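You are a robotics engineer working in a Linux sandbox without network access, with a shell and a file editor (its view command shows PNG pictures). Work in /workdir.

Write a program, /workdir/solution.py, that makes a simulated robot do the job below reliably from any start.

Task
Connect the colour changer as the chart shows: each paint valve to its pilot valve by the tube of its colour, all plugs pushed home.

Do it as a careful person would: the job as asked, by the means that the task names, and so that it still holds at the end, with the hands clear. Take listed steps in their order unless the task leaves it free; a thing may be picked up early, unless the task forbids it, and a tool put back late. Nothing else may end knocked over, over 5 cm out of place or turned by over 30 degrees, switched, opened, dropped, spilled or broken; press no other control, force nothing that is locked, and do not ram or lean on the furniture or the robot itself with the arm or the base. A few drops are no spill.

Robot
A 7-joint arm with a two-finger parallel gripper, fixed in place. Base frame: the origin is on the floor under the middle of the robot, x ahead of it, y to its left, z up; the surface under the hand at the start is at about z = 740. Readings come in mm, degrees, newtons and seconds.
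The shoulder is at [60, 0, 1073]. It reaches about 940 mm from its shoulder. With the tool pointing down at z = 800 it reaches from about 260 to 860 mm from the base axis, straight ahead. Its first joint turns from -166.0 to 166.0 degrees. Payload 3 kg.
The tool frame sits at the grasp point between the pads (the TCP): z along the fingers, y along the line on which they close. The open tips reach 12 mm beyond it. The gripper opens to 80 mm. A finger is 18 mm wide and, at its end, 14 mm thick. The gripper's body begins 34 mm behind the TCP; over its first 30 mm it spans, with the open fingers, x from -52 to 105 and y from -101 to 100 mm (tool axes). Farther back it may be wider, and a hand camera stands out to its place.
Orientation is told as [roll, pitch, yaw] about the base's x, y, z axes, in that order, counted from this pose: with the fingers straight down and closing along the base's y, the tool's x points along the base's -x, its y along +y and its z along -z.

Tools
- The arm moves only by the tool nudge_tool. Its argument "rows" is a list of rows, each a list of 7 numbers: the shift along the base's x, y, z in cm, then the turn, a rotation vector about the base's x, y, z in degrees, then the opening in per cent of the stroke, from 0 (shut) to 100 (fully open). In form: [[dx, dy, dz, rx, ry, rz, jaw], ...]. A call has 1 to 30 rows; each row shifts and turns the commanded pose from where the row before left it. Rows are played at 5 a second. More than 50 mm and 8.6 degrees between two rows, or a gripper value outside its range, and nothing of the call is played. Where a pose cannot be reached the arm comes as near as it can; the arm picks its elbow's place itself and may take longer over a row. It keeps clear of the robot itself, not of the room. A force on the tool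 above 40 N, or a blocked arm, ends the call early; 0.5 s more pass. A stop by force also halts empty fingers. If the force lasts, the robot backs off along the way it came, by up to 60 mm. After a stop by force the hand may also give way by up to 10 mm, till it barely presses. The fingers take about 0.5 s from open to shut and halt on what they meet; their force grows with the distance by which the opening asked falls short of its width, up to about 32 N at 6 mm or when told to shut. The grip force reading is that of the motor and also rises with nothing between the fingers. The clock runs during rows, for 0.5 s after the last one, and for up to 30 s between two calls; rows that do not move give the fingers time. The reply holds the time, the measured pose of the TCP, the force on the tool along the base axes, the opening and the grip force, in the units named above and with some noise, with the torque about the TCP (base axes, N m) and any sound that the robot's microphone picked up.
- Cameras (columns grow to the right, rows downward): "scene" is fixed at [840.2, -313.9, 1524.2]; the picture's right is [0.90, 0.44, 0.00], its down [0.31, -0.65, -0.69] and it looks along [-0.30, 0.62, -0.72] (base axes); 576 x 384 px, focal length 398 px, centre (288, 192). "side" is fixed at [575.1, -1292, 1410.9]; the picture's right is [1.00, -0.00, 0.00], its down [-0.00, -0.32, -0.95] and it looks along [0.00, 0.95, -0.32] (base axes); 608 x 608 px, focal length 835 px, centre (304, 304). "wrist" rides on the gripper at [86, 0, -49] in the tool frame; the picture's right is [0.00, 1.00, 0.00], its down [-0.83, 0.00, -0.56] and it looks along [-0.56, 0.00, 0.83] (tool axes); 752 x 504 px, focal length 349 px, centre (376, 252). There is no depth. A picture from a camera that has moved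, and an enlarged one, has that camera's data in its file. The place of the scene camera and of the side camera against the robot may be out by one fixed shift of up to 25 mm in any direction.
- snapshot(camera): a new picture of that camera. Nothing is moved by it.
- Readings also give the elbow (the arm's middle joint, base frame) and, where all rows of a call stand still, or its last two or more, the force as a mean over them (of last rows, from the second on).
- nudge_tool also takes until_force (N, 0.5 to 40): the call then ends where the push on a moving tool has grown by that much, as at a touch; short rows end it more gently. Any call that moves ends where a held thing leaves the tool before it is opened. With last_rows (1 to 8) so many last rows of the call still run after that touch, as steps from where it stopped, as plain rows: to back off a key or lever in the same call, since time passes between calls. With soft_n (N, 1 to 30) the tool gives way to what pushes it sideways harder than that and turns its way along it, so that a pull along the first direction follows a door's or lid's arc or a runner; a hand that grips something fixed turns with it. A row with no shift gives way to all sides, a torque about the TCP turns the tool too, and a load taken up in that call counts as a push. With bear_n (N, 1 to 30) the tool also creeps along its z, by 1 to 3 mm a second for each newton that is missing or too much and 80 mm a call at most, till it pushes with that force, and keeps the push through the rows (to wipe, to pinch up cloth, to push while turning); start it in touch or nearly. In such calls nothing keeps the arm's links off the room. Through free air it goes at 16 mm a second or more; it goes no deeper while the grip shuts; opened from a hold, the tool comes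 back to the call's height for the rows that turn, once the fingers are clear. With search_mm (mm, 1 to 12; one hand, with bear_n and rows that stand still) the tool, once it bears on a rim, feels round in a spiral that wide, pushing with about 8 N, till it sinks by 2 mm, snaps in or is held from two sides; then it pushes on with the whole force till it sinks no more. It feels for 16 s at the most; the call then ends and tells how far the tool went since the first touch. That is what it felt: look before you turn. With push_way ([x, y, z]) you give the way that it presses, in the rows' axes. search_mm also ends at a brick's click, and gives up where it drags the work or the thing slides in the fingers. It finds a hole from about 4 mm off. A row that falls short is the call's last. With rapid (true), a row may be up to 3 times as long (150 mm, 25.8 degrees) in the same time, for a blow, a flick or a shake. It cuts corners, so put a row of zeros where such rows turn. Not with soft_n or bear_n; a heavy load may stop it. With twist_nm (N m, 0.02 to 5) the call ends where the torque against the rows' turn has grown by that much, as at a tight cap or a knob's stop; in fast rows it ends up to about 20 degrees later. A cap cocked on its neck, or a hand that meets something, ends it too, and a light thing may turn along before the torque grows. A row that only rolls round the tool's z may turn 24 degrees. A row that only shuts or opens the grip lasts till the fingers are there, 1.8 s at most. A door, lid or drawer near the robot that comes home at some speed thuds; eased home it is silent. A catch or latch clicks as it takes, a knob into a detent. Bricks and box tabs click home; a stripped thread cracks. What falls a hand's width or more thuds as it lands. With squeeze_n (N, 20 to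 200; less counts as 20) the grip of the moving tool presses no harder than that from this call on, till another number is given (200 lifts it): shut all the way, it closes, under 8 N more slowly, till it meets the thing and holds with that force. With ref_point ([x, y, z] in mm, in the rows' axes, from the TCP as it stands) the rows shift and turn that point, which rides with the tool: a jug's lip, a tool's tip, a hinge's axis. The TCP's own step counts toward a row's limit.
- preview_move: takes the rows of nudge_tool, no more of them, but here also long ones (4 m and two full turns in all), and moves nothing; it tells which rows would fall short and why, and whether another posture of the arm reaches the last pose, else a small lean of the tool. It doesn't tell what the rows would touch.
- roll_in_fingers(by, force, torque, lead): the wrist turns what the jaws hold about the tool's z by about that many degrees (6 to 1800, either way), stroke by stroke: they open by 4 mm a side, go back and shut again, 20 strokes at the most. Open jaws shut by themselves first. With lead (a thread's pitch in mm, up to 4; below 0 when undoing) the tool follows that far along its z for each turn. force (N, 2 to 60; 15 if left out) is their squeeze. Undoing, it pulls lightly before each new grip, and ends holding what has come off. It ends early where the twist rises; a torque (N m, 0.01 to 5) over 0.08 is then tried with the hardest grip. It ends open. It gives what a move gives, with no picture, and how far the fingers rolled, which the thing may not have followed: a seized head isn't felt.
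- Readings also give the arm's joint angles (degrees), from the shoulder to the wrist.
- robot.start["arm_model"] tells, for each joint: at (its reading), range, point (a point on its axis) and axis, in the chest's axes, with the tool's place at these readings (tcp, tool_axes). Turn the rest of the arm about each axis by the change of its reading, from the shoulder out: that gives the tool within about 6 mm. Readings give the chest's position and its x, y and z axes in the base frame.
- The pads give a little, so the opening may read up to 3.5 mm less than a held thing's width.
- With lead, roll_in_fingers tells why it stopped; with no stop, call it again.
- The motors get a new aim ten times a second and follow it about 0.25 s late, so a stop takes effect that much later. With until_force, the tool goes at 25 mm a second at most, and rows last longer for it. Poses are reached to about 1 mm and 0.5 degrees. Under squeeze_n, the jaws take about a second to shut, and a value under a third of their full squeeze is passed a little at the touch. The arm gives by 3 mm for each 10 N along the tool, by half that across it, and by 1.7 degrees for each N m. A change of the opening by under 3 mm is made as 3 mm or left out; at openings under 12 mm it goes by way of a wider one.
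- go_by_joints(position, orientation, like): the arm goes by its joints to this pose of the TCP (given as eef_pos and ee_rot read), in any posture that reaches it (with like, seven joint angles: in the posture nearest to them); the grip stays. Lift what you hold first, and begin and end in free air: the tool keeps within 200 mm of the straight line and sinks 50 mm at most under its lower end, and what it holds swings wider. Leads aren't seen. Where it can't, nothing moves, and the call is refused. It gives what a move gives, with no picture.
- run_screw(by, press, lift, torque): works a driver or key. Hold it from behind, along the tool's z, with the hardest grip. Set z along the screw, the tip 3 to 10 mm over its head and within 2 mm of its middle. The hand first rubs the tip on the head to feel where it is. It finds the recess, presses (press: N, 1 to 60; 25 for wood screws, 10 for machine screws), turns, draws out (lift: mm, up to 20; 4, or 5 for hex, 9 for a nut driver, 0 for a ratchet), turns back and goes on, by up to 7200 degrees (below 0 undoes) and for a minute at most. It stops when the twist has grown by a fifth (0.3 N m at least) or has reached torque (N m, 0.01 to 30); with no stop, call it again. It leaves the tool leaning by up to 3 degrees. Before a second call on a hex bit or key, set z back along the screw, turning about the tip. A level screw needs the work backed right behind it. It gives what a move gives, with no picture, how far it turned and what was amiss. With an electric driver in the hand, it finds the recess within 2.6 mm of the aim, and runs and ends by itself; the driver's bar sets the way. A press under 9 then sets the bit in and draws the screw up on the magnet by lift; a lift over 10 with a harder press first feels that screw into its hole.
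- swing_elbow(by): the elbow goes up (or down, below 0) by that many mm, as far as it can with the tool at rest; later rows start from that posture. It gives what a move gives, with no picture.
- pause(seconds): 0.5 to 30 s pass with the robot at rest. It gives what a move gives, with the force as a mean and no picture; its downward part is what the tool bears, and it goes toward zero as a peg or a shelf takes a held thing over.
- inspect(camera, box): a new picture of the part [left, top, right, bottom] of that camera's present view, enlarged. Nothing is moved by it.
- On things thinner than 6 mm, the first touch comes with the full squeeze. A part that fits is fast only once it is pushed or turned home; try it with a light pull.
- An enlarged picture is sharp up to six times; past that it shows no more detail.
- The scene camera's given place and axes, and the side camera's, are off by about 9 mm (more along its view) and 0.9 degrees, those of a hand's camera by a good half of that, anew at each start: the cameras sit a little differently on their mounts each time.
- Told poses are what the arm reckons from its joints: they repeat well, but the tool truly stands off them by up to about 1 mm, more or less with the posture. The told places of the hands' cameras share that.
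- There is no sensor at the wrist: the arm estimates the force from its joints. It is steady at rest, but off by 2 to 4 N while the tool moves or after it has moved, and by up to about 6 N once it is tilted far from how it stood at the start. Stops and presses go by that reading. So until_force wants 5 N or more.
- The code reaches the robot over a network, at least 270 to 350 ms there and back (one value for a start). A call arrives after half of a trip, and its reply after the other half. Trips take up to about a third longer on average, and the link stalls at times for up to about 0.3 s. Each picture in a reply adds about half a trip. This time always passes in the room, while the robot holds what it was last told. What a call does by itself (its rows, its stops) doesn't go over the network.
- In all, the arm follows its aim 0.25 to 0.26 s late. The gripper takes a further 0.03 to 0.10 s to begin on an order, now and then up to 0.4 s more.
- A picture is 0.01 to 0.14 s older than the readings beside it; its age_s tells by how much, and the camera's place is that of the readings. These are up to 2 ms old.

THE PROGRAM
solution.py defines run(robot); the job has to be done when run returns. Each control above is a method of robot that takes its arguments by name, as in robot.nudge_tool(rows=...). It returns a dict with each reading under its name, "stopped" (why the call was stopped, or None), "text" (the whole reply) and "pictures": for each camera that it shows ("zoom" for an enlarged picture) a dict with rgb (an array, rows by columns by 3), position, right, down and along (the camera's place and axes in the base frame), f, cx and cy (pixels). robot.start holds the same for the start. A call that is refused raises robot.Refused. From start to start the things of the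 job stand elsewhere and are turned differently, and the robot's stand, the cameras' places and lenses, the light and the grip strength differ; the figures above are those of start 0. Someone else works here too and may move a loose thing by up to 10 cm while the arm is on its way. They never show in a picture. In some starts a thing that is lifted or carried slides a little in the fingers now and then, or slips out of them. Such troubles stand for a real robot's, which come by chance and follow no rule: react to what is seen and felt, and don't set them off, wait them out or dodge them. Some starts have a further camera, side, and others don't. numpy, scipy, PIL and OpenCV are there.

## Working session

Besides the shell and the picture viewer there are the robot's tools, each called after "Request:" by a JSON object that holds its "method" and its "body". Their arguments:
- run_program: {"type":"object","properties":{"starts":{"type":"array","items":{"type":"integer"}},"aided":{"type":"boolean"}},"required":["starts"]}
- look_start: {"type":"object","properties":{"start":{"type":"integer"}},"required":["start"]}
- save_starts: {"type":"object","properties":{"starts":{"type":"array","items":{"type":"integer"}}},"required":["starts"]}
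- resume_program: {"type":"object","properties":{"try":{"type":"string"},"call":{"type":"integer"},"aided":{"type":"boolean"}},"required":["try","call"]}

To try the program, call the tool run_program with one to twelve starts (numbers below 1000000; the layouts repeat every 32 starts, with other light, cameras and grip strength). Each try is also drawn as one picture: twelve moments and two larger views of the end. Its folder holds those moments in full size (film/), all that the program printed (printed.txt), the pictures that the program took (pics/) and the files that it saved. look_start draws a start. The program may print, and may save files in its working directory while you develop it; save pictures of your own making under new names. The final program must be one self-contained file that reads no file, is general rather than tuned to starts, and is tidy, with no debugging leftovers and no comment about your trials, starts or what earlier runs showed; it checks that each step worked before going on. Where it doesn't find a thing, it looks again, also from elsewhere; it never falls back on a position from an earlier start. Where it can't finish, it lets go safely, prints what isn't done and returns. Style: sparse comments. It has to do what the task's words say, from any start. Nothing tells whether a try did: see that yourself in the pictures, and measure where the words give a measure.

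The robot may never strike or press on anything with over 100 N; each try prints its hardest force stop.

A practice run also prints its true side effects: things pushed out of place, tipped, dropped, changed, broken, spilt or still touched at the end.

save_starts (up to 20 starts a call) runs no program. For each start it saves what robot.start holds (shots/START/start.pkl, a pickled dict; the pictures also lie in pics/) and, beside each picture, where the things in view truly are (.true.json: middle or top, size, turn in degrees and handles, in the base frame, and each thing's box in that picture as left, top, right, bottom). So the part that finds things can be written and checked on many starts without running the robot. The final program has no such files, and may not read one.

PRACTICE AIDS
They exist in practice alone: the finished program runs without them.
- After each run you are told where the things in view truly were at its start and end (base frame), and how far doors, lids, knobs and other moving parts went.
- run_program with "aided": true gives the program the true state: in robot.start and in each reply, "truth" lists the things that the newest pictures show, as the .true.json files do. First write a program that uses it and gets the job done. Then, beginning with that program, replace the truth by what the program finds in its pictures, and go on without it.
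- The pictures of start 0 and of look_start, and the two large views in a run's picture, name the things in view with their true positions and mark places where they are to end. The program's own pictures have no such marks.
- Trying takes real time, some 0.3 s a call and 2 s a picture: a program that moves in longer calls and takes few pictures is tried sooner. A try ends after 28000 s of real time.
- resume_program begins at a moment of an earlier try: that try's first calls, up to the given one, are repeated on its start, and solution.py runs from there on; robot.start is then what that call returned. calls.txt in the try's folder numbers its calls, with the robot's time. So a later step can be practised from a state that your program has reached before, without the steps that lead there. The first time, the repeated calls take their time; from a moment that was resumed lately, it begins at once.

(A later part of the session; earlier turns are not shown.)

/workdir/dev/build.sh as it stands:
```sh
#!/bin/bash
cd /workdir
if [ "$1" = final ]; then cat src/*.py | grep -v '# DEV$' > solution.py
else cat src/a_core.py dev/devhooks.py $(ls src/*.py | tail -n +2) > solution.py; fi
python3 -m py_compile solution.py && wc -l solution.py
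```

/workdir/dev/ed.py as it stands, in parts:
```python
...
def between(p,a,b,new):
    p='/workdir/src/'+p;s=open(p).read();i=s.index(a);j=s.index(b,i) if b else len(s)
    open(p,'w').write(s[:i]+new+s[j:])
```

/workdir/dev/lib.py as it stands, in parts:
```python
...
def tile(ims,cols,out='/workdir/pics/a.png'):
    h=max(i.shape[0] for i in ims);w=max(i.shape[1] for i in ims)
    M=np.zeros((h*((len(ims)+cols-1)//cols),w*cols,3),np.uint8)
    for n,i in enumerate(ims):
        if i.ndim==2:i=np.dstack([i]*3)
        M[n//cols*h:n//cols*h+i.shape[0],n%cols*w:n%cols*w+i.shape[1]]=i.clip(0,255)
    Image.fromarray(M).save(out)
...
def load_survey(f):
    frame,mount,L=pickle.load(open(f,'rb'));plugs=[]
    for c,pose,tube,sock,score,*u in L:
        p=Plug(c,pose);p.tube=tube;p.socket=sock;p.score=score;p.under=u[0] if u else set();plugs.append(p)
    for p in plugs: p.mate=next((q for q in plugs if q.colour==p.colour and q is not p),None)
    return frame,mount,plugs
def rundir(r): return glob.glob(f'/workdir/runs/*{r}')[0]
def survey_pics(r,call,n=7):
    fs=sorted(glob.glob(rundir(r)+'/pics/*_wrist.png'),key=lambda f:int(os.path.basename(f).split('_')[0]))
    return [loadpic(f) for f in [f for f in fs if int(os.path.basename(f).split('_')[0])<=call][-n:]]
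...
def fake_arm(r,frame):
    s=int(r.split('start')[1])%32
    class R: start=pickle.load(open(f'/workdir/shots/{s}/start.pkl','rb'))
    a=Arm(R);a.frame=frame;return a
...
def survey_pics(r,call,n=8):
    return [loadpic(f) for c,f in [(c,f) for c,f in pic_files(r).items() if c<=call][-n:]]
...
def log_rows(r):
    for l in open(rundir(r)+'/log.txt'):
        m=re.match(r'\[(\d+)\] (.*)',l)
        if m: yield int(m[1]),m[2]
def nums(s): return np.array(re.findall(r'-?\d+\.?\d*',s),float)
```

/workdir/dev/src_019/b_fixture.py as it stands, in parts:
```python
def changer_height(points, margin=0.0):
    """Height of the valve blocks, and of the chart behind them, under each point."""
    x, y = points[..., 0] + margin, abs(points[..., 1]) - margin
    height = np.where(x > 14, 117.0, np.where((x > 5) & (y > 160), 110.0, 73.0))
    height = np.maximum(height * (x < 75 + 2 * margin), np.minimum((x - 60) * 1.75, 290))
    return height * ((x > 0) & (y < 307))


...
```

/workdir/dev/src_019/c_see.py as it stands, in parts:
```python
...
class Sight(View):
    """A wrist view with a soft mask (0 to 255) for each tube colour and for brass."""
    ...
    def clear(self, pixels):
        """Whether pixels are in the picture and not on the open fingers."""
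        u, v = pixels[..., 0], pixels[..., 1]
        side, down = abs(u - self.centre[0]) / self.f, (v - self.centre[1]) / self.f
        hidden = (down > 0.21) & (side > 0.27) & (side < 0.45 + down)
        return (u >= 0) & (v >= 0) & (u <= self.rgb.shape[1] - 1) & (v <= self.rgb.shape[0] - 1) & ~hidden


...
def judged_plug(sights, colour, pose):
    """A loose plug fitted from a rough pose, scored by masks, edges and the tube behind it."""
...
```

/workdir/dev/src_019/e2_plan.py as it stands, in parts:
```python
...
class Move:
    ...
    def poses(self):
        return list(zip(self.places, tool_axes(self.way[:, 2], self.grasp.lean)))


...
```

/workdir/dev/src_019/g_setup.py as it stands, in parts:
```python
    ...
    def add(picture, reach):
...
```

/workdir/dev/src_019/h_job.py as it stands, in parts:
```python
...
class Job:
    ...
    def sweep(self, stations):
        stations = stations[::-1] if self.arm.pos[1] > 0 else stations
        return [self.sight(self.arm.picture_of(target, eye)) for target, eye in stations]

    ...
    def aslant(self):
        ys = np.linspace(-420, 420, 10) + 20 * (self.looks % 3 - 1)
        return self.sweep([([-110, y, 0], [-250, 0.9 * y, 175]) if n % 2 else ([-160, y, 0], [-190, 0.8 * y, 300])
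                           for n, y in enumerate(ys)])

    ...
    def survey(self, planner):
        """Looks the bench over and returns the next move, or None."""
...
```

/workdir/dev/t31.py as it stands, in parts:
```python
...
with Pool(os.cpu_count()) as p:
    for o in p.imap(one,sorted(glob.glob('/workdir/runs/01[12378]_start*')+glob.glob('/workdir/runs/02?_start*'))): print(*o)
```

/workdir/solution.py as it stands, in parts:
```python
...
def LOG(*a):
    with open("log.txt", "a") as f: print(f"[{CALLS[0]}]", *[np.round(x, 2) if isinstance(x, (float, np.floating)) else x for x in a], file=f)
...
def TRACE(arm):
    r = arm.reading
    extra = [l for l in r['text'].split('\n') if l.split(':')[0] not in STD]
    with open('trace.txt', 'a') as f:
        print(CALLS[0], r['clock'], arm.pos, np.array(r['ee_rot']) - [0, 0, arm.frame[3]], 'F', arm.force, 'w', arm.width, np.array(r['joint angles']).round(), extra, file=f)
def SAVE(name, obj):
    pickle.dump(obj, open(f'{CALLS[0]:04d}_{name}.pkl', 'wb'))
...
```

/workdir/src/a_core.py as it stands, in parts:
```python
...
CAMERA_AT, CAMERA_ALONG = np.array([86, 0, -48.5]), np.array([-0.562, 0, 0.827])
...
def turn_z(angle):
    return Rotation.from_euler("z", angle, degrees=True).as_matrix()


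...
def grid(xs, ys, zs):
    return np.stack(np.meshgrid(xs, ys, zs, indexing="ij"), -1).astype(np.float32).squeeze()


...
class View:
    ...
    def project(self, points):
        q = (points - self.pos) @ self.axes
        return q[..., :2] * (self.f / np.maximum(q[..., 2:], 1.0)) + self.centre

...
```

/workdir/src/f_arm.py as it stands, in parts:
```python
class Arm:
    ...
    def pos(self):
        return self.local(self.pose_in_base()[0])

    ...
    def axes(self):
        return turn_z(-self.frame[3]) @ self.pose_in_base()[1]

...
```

```bash
cd /workdir; dev/build.sh; cd dev; python3 - <<'EOF'
from lib import *
for d in sorted(glob.glob('/workdir/runs/02[12]_start*')):
    r=os.path.basename(d); L=[l for n,l in log_rows(r)]
    cal=[nums(l) for l in L if l.startswith('cal')]; ch=[nums(l) for l in L if l.startswith('chart')]
    sv=[l for l in L if l.lower().startswith('survey')]
    pl=load_survey(sorted(glob.glob(d+'/*survey.pkl'))[-1])[2]; w=min(pl,key=lambda p:p.score)
    print(r[9:],len(cal),cal[-1][0],cal[-1][-1],len(ch),ch[-1][0],''.join(str(int(x)) for x in ch[-1][1:9]),ch[-1][9:17].min(),ch[-1][17:].max(),[s.split()[1] for s in sv],w.colour,round(w.score,2),'z',round(np.median([p.pos[2] for p in pl]),1))
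EOF
```

```text
1698 solution.py
319041 8 16.0 0.14 1 8.0 24137586 93.2 0.4 ['16'] brown 0.76 z 6.5
427139 8 16.0 0.24 1 8.0 24137586 95.3 0.4 ['16'] white 0.81 z 6.3
606985 8 16.0 0.3 1 8.0 24137586 95.4 0.3 ['16'] brown 0.74 z 6.6
704352 8 16.0 0.14 1 9.0 24137586 94.7 0.3 ['16'] brown 0.75 z 6.4
734888 8 16.0 0.22 1 8.0 24137586 90.5 0.7 ['15', '16'] red 0.53 z 7.6
775173 8 16.0 0.39 1 8.0 24137586 95.0 0.4 ['16'] brown 0.77 z 5.9
81610 8 16.0 0.31 1 8.0 24137586 90.0 0.4 ['16'] brown 0.78 z 5.7
827015 8 16.0 0.13 1 9.0 24137586 96.6 0.4 ['16'] brown 0.72 z 6.9
828994 8 16.0 0.16 1 8.0 24137586 96.0 0.4 ['16'] brown 0.74 z 6.2
884996 8 16.0 0.2 1 8.0 24137586 93.3 0.3 ['16'] brown 0.74 z 5.7
932363 8 16.0 0.2 1 8.0 24137586 93.3 0.4 ['16'] brown 0.81 z 6.5
933574 8 16.0 0.33 1 9.0 24137586 96.7 0.3 ['16'] brown 0.82 z 7.9
158136 8 16.0 0.16 1 8.0 24137586 93.1 0.4 ['16'] brown 0.72 z 6.5
278461 8 16.0 0.23 1 9.0 24137586 94.6 0.3 ['16'] brown 0.78 z 6.4
309749 8 16.0 0.18 1 8.0 24137586 96.1 0.4 ['16'] brown 0.66 z 6.4
312666 8 16.0 0.2 1 8.0 24137586 94.2 0.4 ['16'] yellow 0.85 z 6.2
344287 8 16.0 0.19 1 8.0 24137586 95.0 0.4 ['16'] brown 0.72 z 7.0
450454 8 16.0 0.22 1 8.0 24137586 89.4 0.3 ['16'] brown 0.72 z 5.7
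479198 8 16.0 0.15 1 8.0 24137586 95.9 0.4 ['16'] brown 0.81 z 6.0
543060 8 16.0 0.16 1 8.0 24137586 91.7 0.3 ['16'] brown 0.72 z 6.5
621367 8 16.0 0.16 1 8.0 24137586 94.9 0.4 ['15', '15'] red 0.0 z 6.1
64955 8 16.0 0.13 1 8.0 24137586 94.9 0.5 ['16'] red 0.73 z 5.6
653017 8 16.0 0.17 1 8.0 24137586 93.9 0.5 ['16'] red 0.75 z 6.0
817916 8 16.0 0.13 1 8.0 24137586 91.6 0.4 ['16'] brown 0.78 z 6.4
```

```bash
cd /workdir/dev; python3 - <<'EOF'
from lib import *
ims=[]
for r,truth in (('021_start734888',[(302,717),(346,698)]),('022_start621367',[(324,813),(368,792)])):
    frame,mount,pl=load_survey(sorted(glob.glob(rundir(r)+'/*survey.pkl'))[-1])
    print([(p.colour,round(float(p.score),2)) for p in pl])
    T=[(np.r_[t,746.5]-frame[:3])@turn_z(frame[3]) for t in truth]; print(T,[p.pose for p in pl if p.colour=='red'])
    S=[Sight(p,frame,mount) for p in survey_pics(r,999,23)]
    near=[s for s in S if s.clear(s.project(T[0]))]; print([S.index(s) for s in near])
    for t in T:
        p=judged_plug([s for s in S[:13] if s.clear(s.project(t))],'red',np.r_[t,20,0]); print(p.pose,p.score,p.info)
    row=[];row2=[]
    for s in (near*3)[:8]:
        c=tuple(map(float,s.project(T[0])))
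        row.append(cv2.resize(cv2.getRectSubPix(s.rgb,(100,100),c),None,fx=2,fy=2))
        m=np.dstack([s.masks['red'],s.masks['brass'],s.masks['orange']])
        row2.append(cv2.resize(cv2.getRectSubPix(m,(100,100),c),None,fx=2,fy=2))
    ims+=row+row2
tile(ims,8)
EOF
```

```text
[('purple', 0.89), ('blue', 0.89), ('purple', 0.88), ('yellow', 0.88), ('green', 0.87), ('orange', 0.87), ('white', 0.87), ('white', 0.86), ('yellow', 0.86), ('red', 0.86), ('orange', 0.85), ('green', 0.84), ('blue', 0.8), ('brown', 0.74), ('brown', 0.73), ('red', 0.53)]
[array([ 33.1, 443.5,   7.2]), array([ 50.7, 399. ,   7.2])] [array([ 28.9, 441.4,   6.3,  21.8,  -1.4]), array([ 44.9, 397.4,   7. ,  21.4,  -1.4])]
[0, 2, 13]
[ 28.9 441.4   6.3  21.7  -1.2] 0.8587059997474967 (np.float32(0.74676466), np.float64(0.9322832377058605), np.float32(0.93480396))
[ 56.6 398.1  -3.   21.8   1.6] 0.7088931085365278 (np.float32(0.5220261), np.float64(0.9946339135218977), np.float32(0.60784316))
[('blue', 0.92), ('purple', 0.92), ('green', 0.92), ('white', 0.91), ('orange', 0.91), ('orange', 0.91), ('yellow', 0.9), ('green', 0.9), ('blue', 0.9), ('white', 0.89), ('purple', 0.89), ('yellow', 0.88), ('brown', 0.85), ('brown', 0.85), ('red', 0.84), ('red', 0.0)]
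[array([ 14. , 445.9,   6.5]), array([ 30.2, 399.9,   6.5])] [array([ 11.7, 444.2,   6.6,  19.4,  -1. ]), array([ 31.3, 400.1,   6.5,  20.1,   0. ])]
[5, 7, 19, 22]
[ 12.1 444.3   6.2  20.   -1. ] 0.8292155489152546 (np.float32(0.67321086), np.float64(0.9212319978151647), np.float32(0.95000005))
[ 29.8 399.3   4.3  19.1  -0.7] 0.7136636500477602 (np.float32(0.5310458), np.float64(0.9883853721958714), np.float32(0.6212418))
```

View /workdir/pics/a.png

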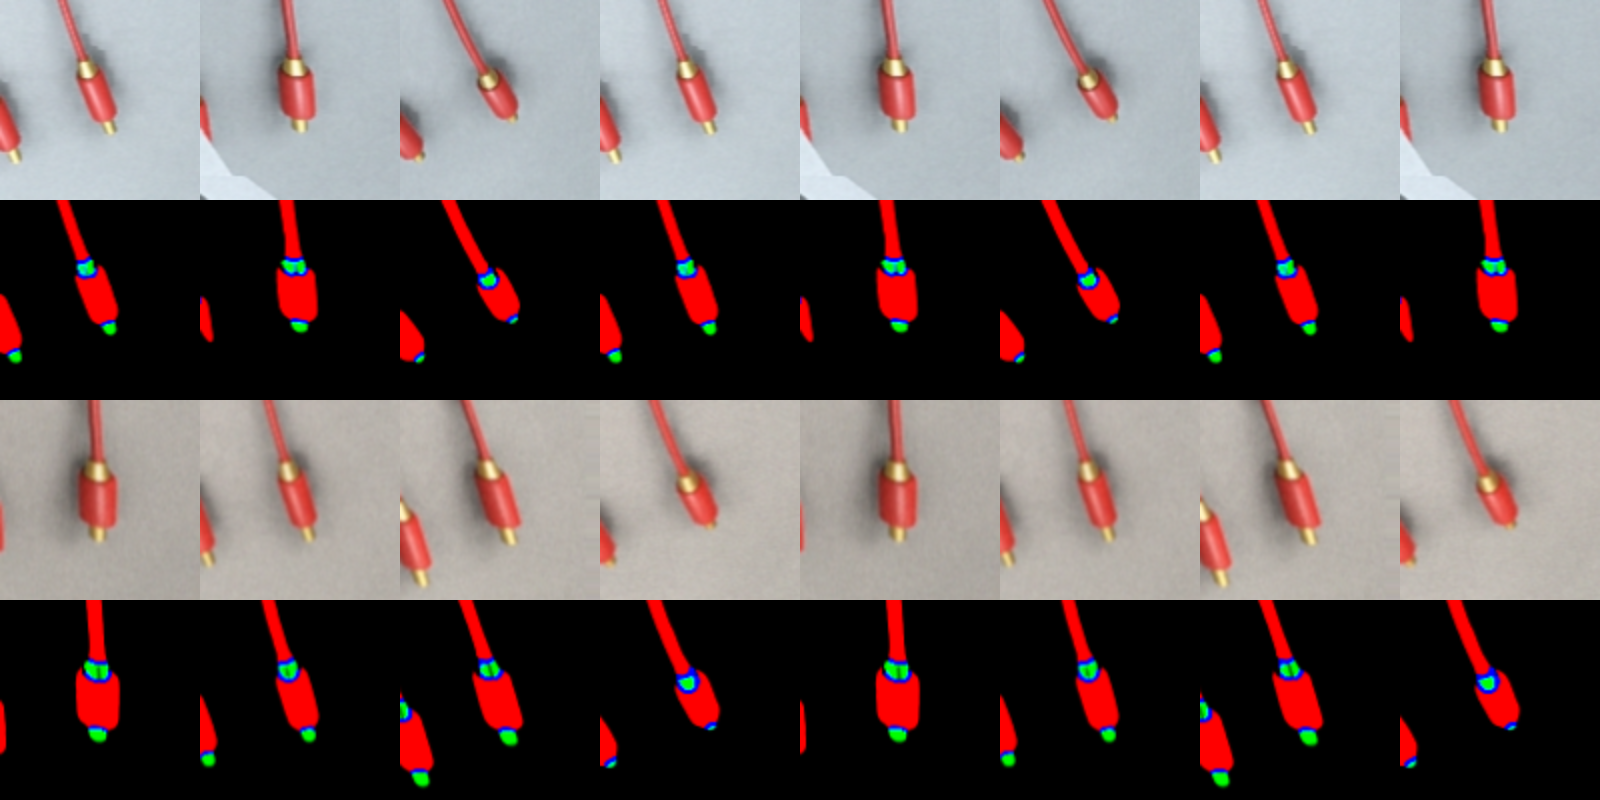

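```bash
cd /workdir/dev; cat > t32.py <<'EOF'
from lib import *
def cover(S):
    pts=grid(np.arange(200,-420,-2.),np.arange(700,-700,-2.),6.5)
    n=sum(s.clear(s.project(pts)).astype(int) for s in S)
    im=np.array([(60,0,0),(220,60,60),(230,230,120),(120,220,120)])[n.clip(0,3)]
    im[changer_height(pts)>0]=90
    im[::50,::3]=0; im[::3,::50]=0
    return im
if __name__=='__main__':
    ims=[]
    for r in ('021_start734888','022_start621367'):
        frame,mount,pl=load_survey(sorted(glob.glob(rundir(r)+'/*survey.pkl'))[-1])
        S=[Sight(p,frame,mount) for p in survey_pics(r,999,23)]
        ims+=[cover(S[:13]),cover(S[13:])]
    tile(ims,2)
    P=[]
    for d in sorted(glob.glob('/workdir/runs/01[2378]_start*')+glob.glob('/workdir/runs/02?_start*')):
        f=sorted(glob.glob(d+'/*survey.pkl'))
        if f: P+=[p.pos for p in load_survey(f[0])[2] if p.score]
    P=np.array(P); print(np.percentile(P,[0,1,5,95,99,100],axis=0))
EOF
python3 t32.py
```

```text
[[-224.7 -438.5   -5.4]
 [-213.5 -414.     4.5]
 [-192.5 -378.3    5.3]
 [  -3.5  372.7    7.3]
 [  26.5  422.3    8.1]
 [  42.6  457.8    9.6]]
```

View /workdir/pics/a.png

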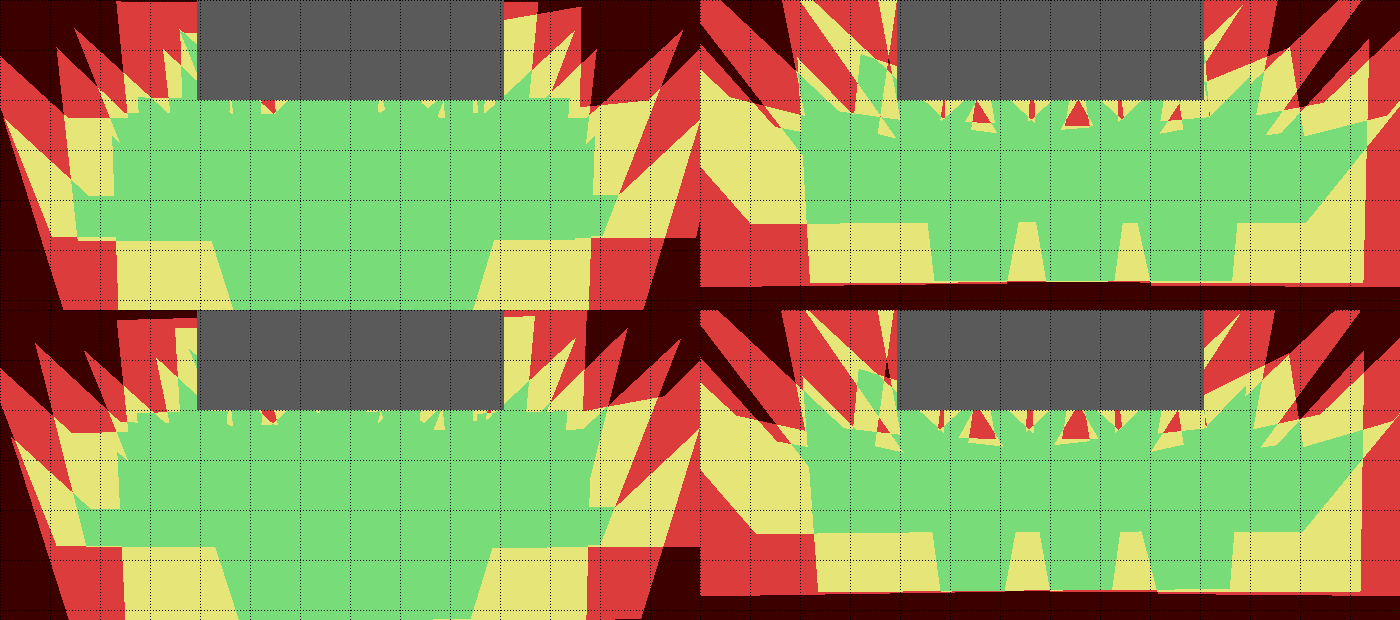

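```bash
cd /workdir/dev; python3 - <<'EOF'
from ed import *
between('h_job.py','    def aslant(self):','    def holds_plug','''    def aslant(self):
        ys = np.linspace(-420, 420, 10) + 20 * (self.looks % 3 - 1)
        front = [([-110, y, 0], [-250, 0.9 * y, 175]) if n % 2 else ([-160, y, 0], [-190, 0.8 * y, 300])
                 for n, y in enumerate(ys)]
        flanks = [([20, 1.2 * y, 0], [-120, y, 280]) for y in (-310, -400, 400, 310)]
        return self.sweep(flanks[:2] + front + flanks[2:])

''')
EOF
cat > t33.py <<'EOF'
from t32 import *
ims=[]
for r in ('021_start734888','022_start621367','022_start344287','022_start653017'):
    frame,mount,pl=load_survey(sorted(glob.glob(rundir(r)+'/*survey.pkl'))[-1])
    a=fake_arm(r,frame); ref=survey_pics(r,999,1)[0]; poses=[]
    def pf(pos,axes):
        poses.append(pos)
        T=turn_z(frame[3]); A=T@axes
        return dict(ref,position=T@(pos+axes@CAMERA_AT)+frame[:3],right=A@[0,1,0],down=A@[-.827,0,-.562],along=A@CAMERA_ALONG)
    a.picture_from=pf
    j=Job(a); j.looks=1; ims.append(cover(j.aslant())); print(np.array(poses)[[0,1,-2,-1]].ravel())
tile(ims,2)
EOF
python3 t33.py
```

```text
[ -41.8 -321.4  220.8  -51.9 -406.1  223.6  -42.2  414.5  221.   -41.8  321.4  220.8]
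[ -45.7  319.9  221.9  -61.2  404.6  226.   -85.7 -385.3  231.9  -68.2 -307.1  227.7]
[ -81.1 -294.5  230.9 -103.8 -364.2  236.   -42.2  414.5  221.   -41.8  321.4  220.8]
[ -41.8  321.4  220.8  -42.2  414.5  221.  -103.4 -357.1  235.9  -79.  -291.7  230.4]
```

View /workdir/pics/a.png

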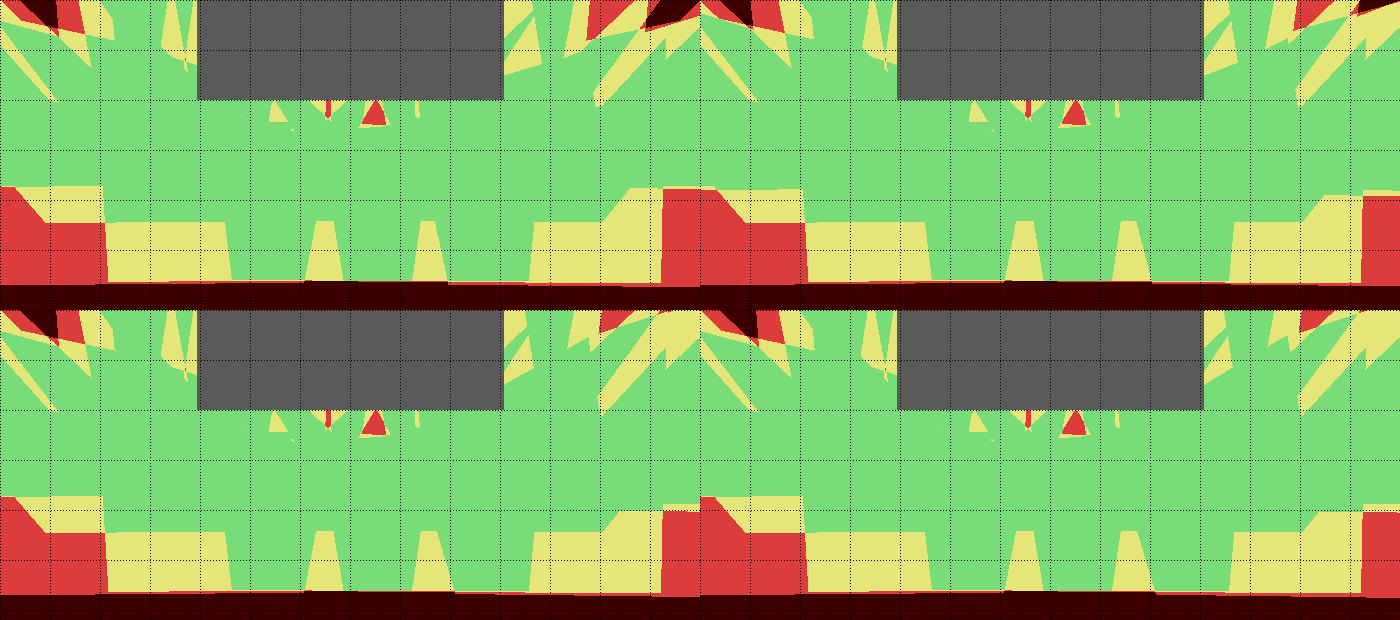

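View /workdir/runs/022_start621367/film.png

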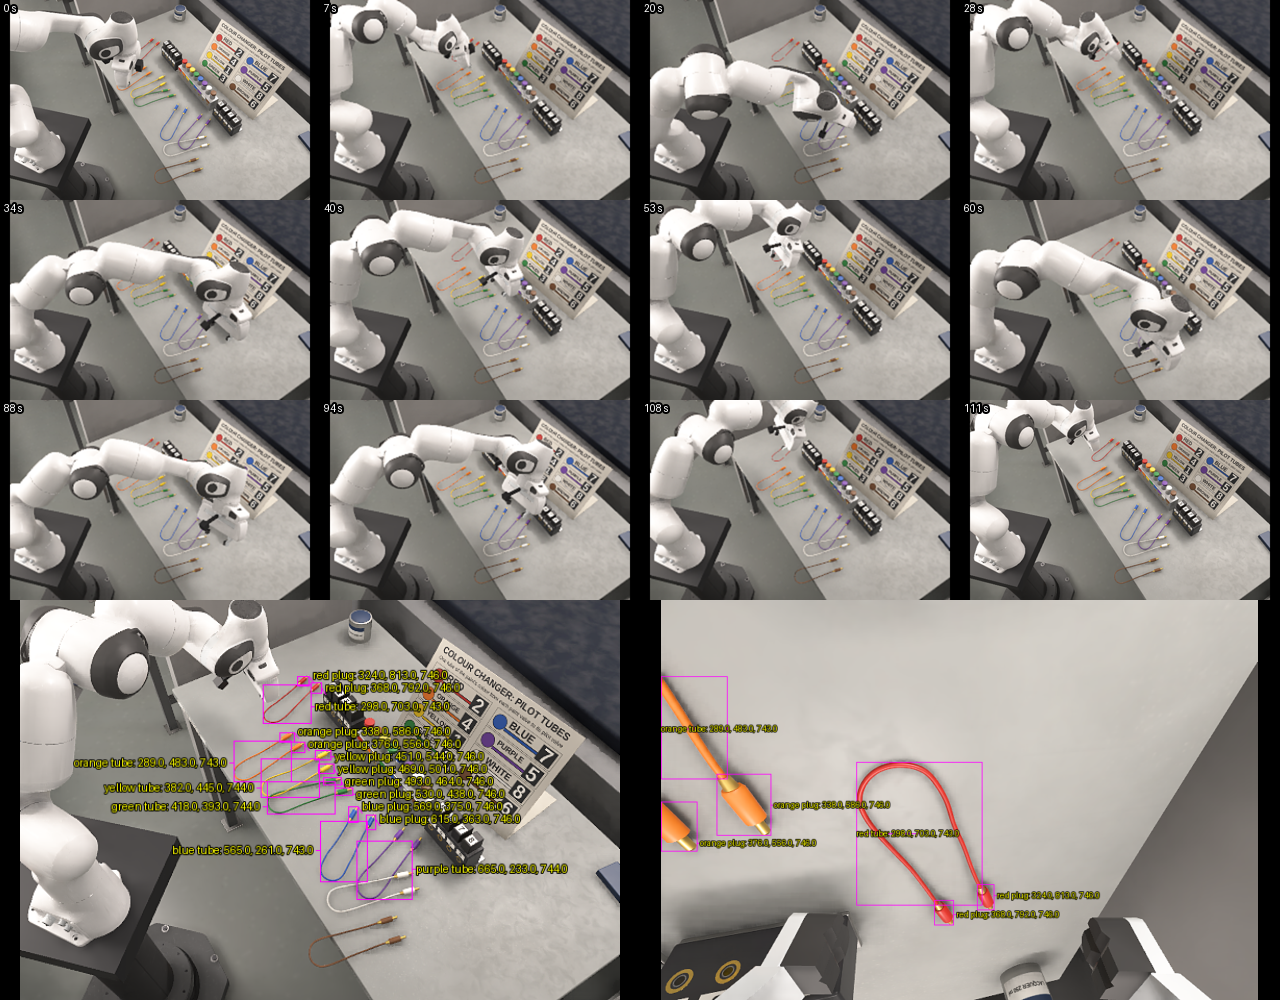

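```bash
cd /workdir; dev/build.sh final; cat > dev/lint.py <<'EOF'
import ast,re,collections,builtins
s=open('/workdir/solution.py').read(); t=ast.parse(s)
loads=collections.Counter(n.id for n in ast.walk(t) if isinstance(n,ast.Name) and isinstance(n.ctx,ast.Load))
attrs=collections.Counter(n.attr for n in ast.walk(t) if isinstance(n,ast.Attribute) and isinstance(n.ctx,ast.Load))
defined=set(dir(builtins))
for n in ast.walk(t):
    if isinstance(n,(ast.FunctionDef,ast.ClassDef)):
        defined.add(n.name)
        if not loads[n.name] and not attrs[n.name] and not n.name.startswith('__'): print('unused def',n.name)
    if isinstance(n,ast.arg): defined.add(n.arg)
    if isinstance(n,ast.ExceptHandler) and n.name: defined.add(n.name)
    if isinstance(n,ast.alias):
        defined.add(n.asname or n.name)
        if not loads[n.asname or n.name]: print('unused import',n.name)
    if isinstance(n,ast.Name) and isinstance(n.ctx,ast.Store):
        defined.add(n.id)
        if not loads[n.id] and n.id!='_': print('unused name',n.id,n.lineno)
    if isinstance(n,ast.Attribute) and isinstance(n.ctx,ast.Store) and not attrs[n.attr]: print('unused attr',n.attr,n.lineno)
    if isinstance(n,ast.FunctionDef):
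        L={m.id for m in ast.walk(n) if isinstance(m,ast.Name) and isinstance(m.ctx,ast.Load)}
        for m in ast.walk(n):
            if isinstance(m,ast.Name) and isinstance(m.ctx,ast.Store) and m.id not in L and m.id!='_': print('unused local',n.name,m.id)
        for a in n.args.args:
            if a.arg not in L and a.arg!='self': print('unused arg',n.name,a.arg)
print('undefined',set(loads)-defined)
for i,l in enumerate(s.split('\n'),1):
    if len(l)>118 or re.search(r'DEV|LOG|SAVE|TRACE|open\(|pickle|\s$',l): print(i,len(l),l)
print('triple blank' if '\n\n\n\n' in s else 'blank ok', [m.start() for m in re.finditer(r'[^\n]\n\n?(def|class) ',s)])
EOF
python3 dev/lint.py; grep -n "#" solution.py; grep -n "print" solution.py; sed -n '/def axes(self)/,/def stretch/p' solution.py | tail -12
```

```text
1641 solution.py
unused def run
unused name BANDS 210
undefined set()
blank ok []
18:# The colour changer
26:# A plug's pin, barrel and ferrule: (rear, front, rear radius, front radius) from the barrel's middle
32:# The arm
652:# A tube with its two plugs as a chain of links on the bench
765:# The hand's way in laying out a hanging tube that is held by its bow or by a plug: (ahead, aside, z)
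1387:        # Sockets whose plug is known to be in, was heard to snap, has had its last press
1632:        print("All eight tubes are connected as the chart shows.")
1641:        print(f"Not done: {', '.join(left) or 'the last check of the plugs'} ({reason}).")
    def pos(self):
        return self.local(self.pose_in_base()[0])

    @property
    def axes(self):
        return turn_z(-self.frame[3]) @ self.pose_in_base()[1]

    @property
    def width(self):
        return self.reading["grip_width"]

    def stretch(self, pos, axes):
```

```bash
cd /workdir; cp -r src dev/src_023; cp solution.py dev/solution_final_023.py; python3 -c "print([s%32 for s in (50037,51030,52026,53001,54007,55016,56000,57003,58008,59003,60028,61021)])"; md5sum solution.py
```

```text
[21, 22, 26, 9, 23, 8, 0, 11, 24, 27, 28, 29]
25a99002f464c6da83156db8302ba132  solution.py
```

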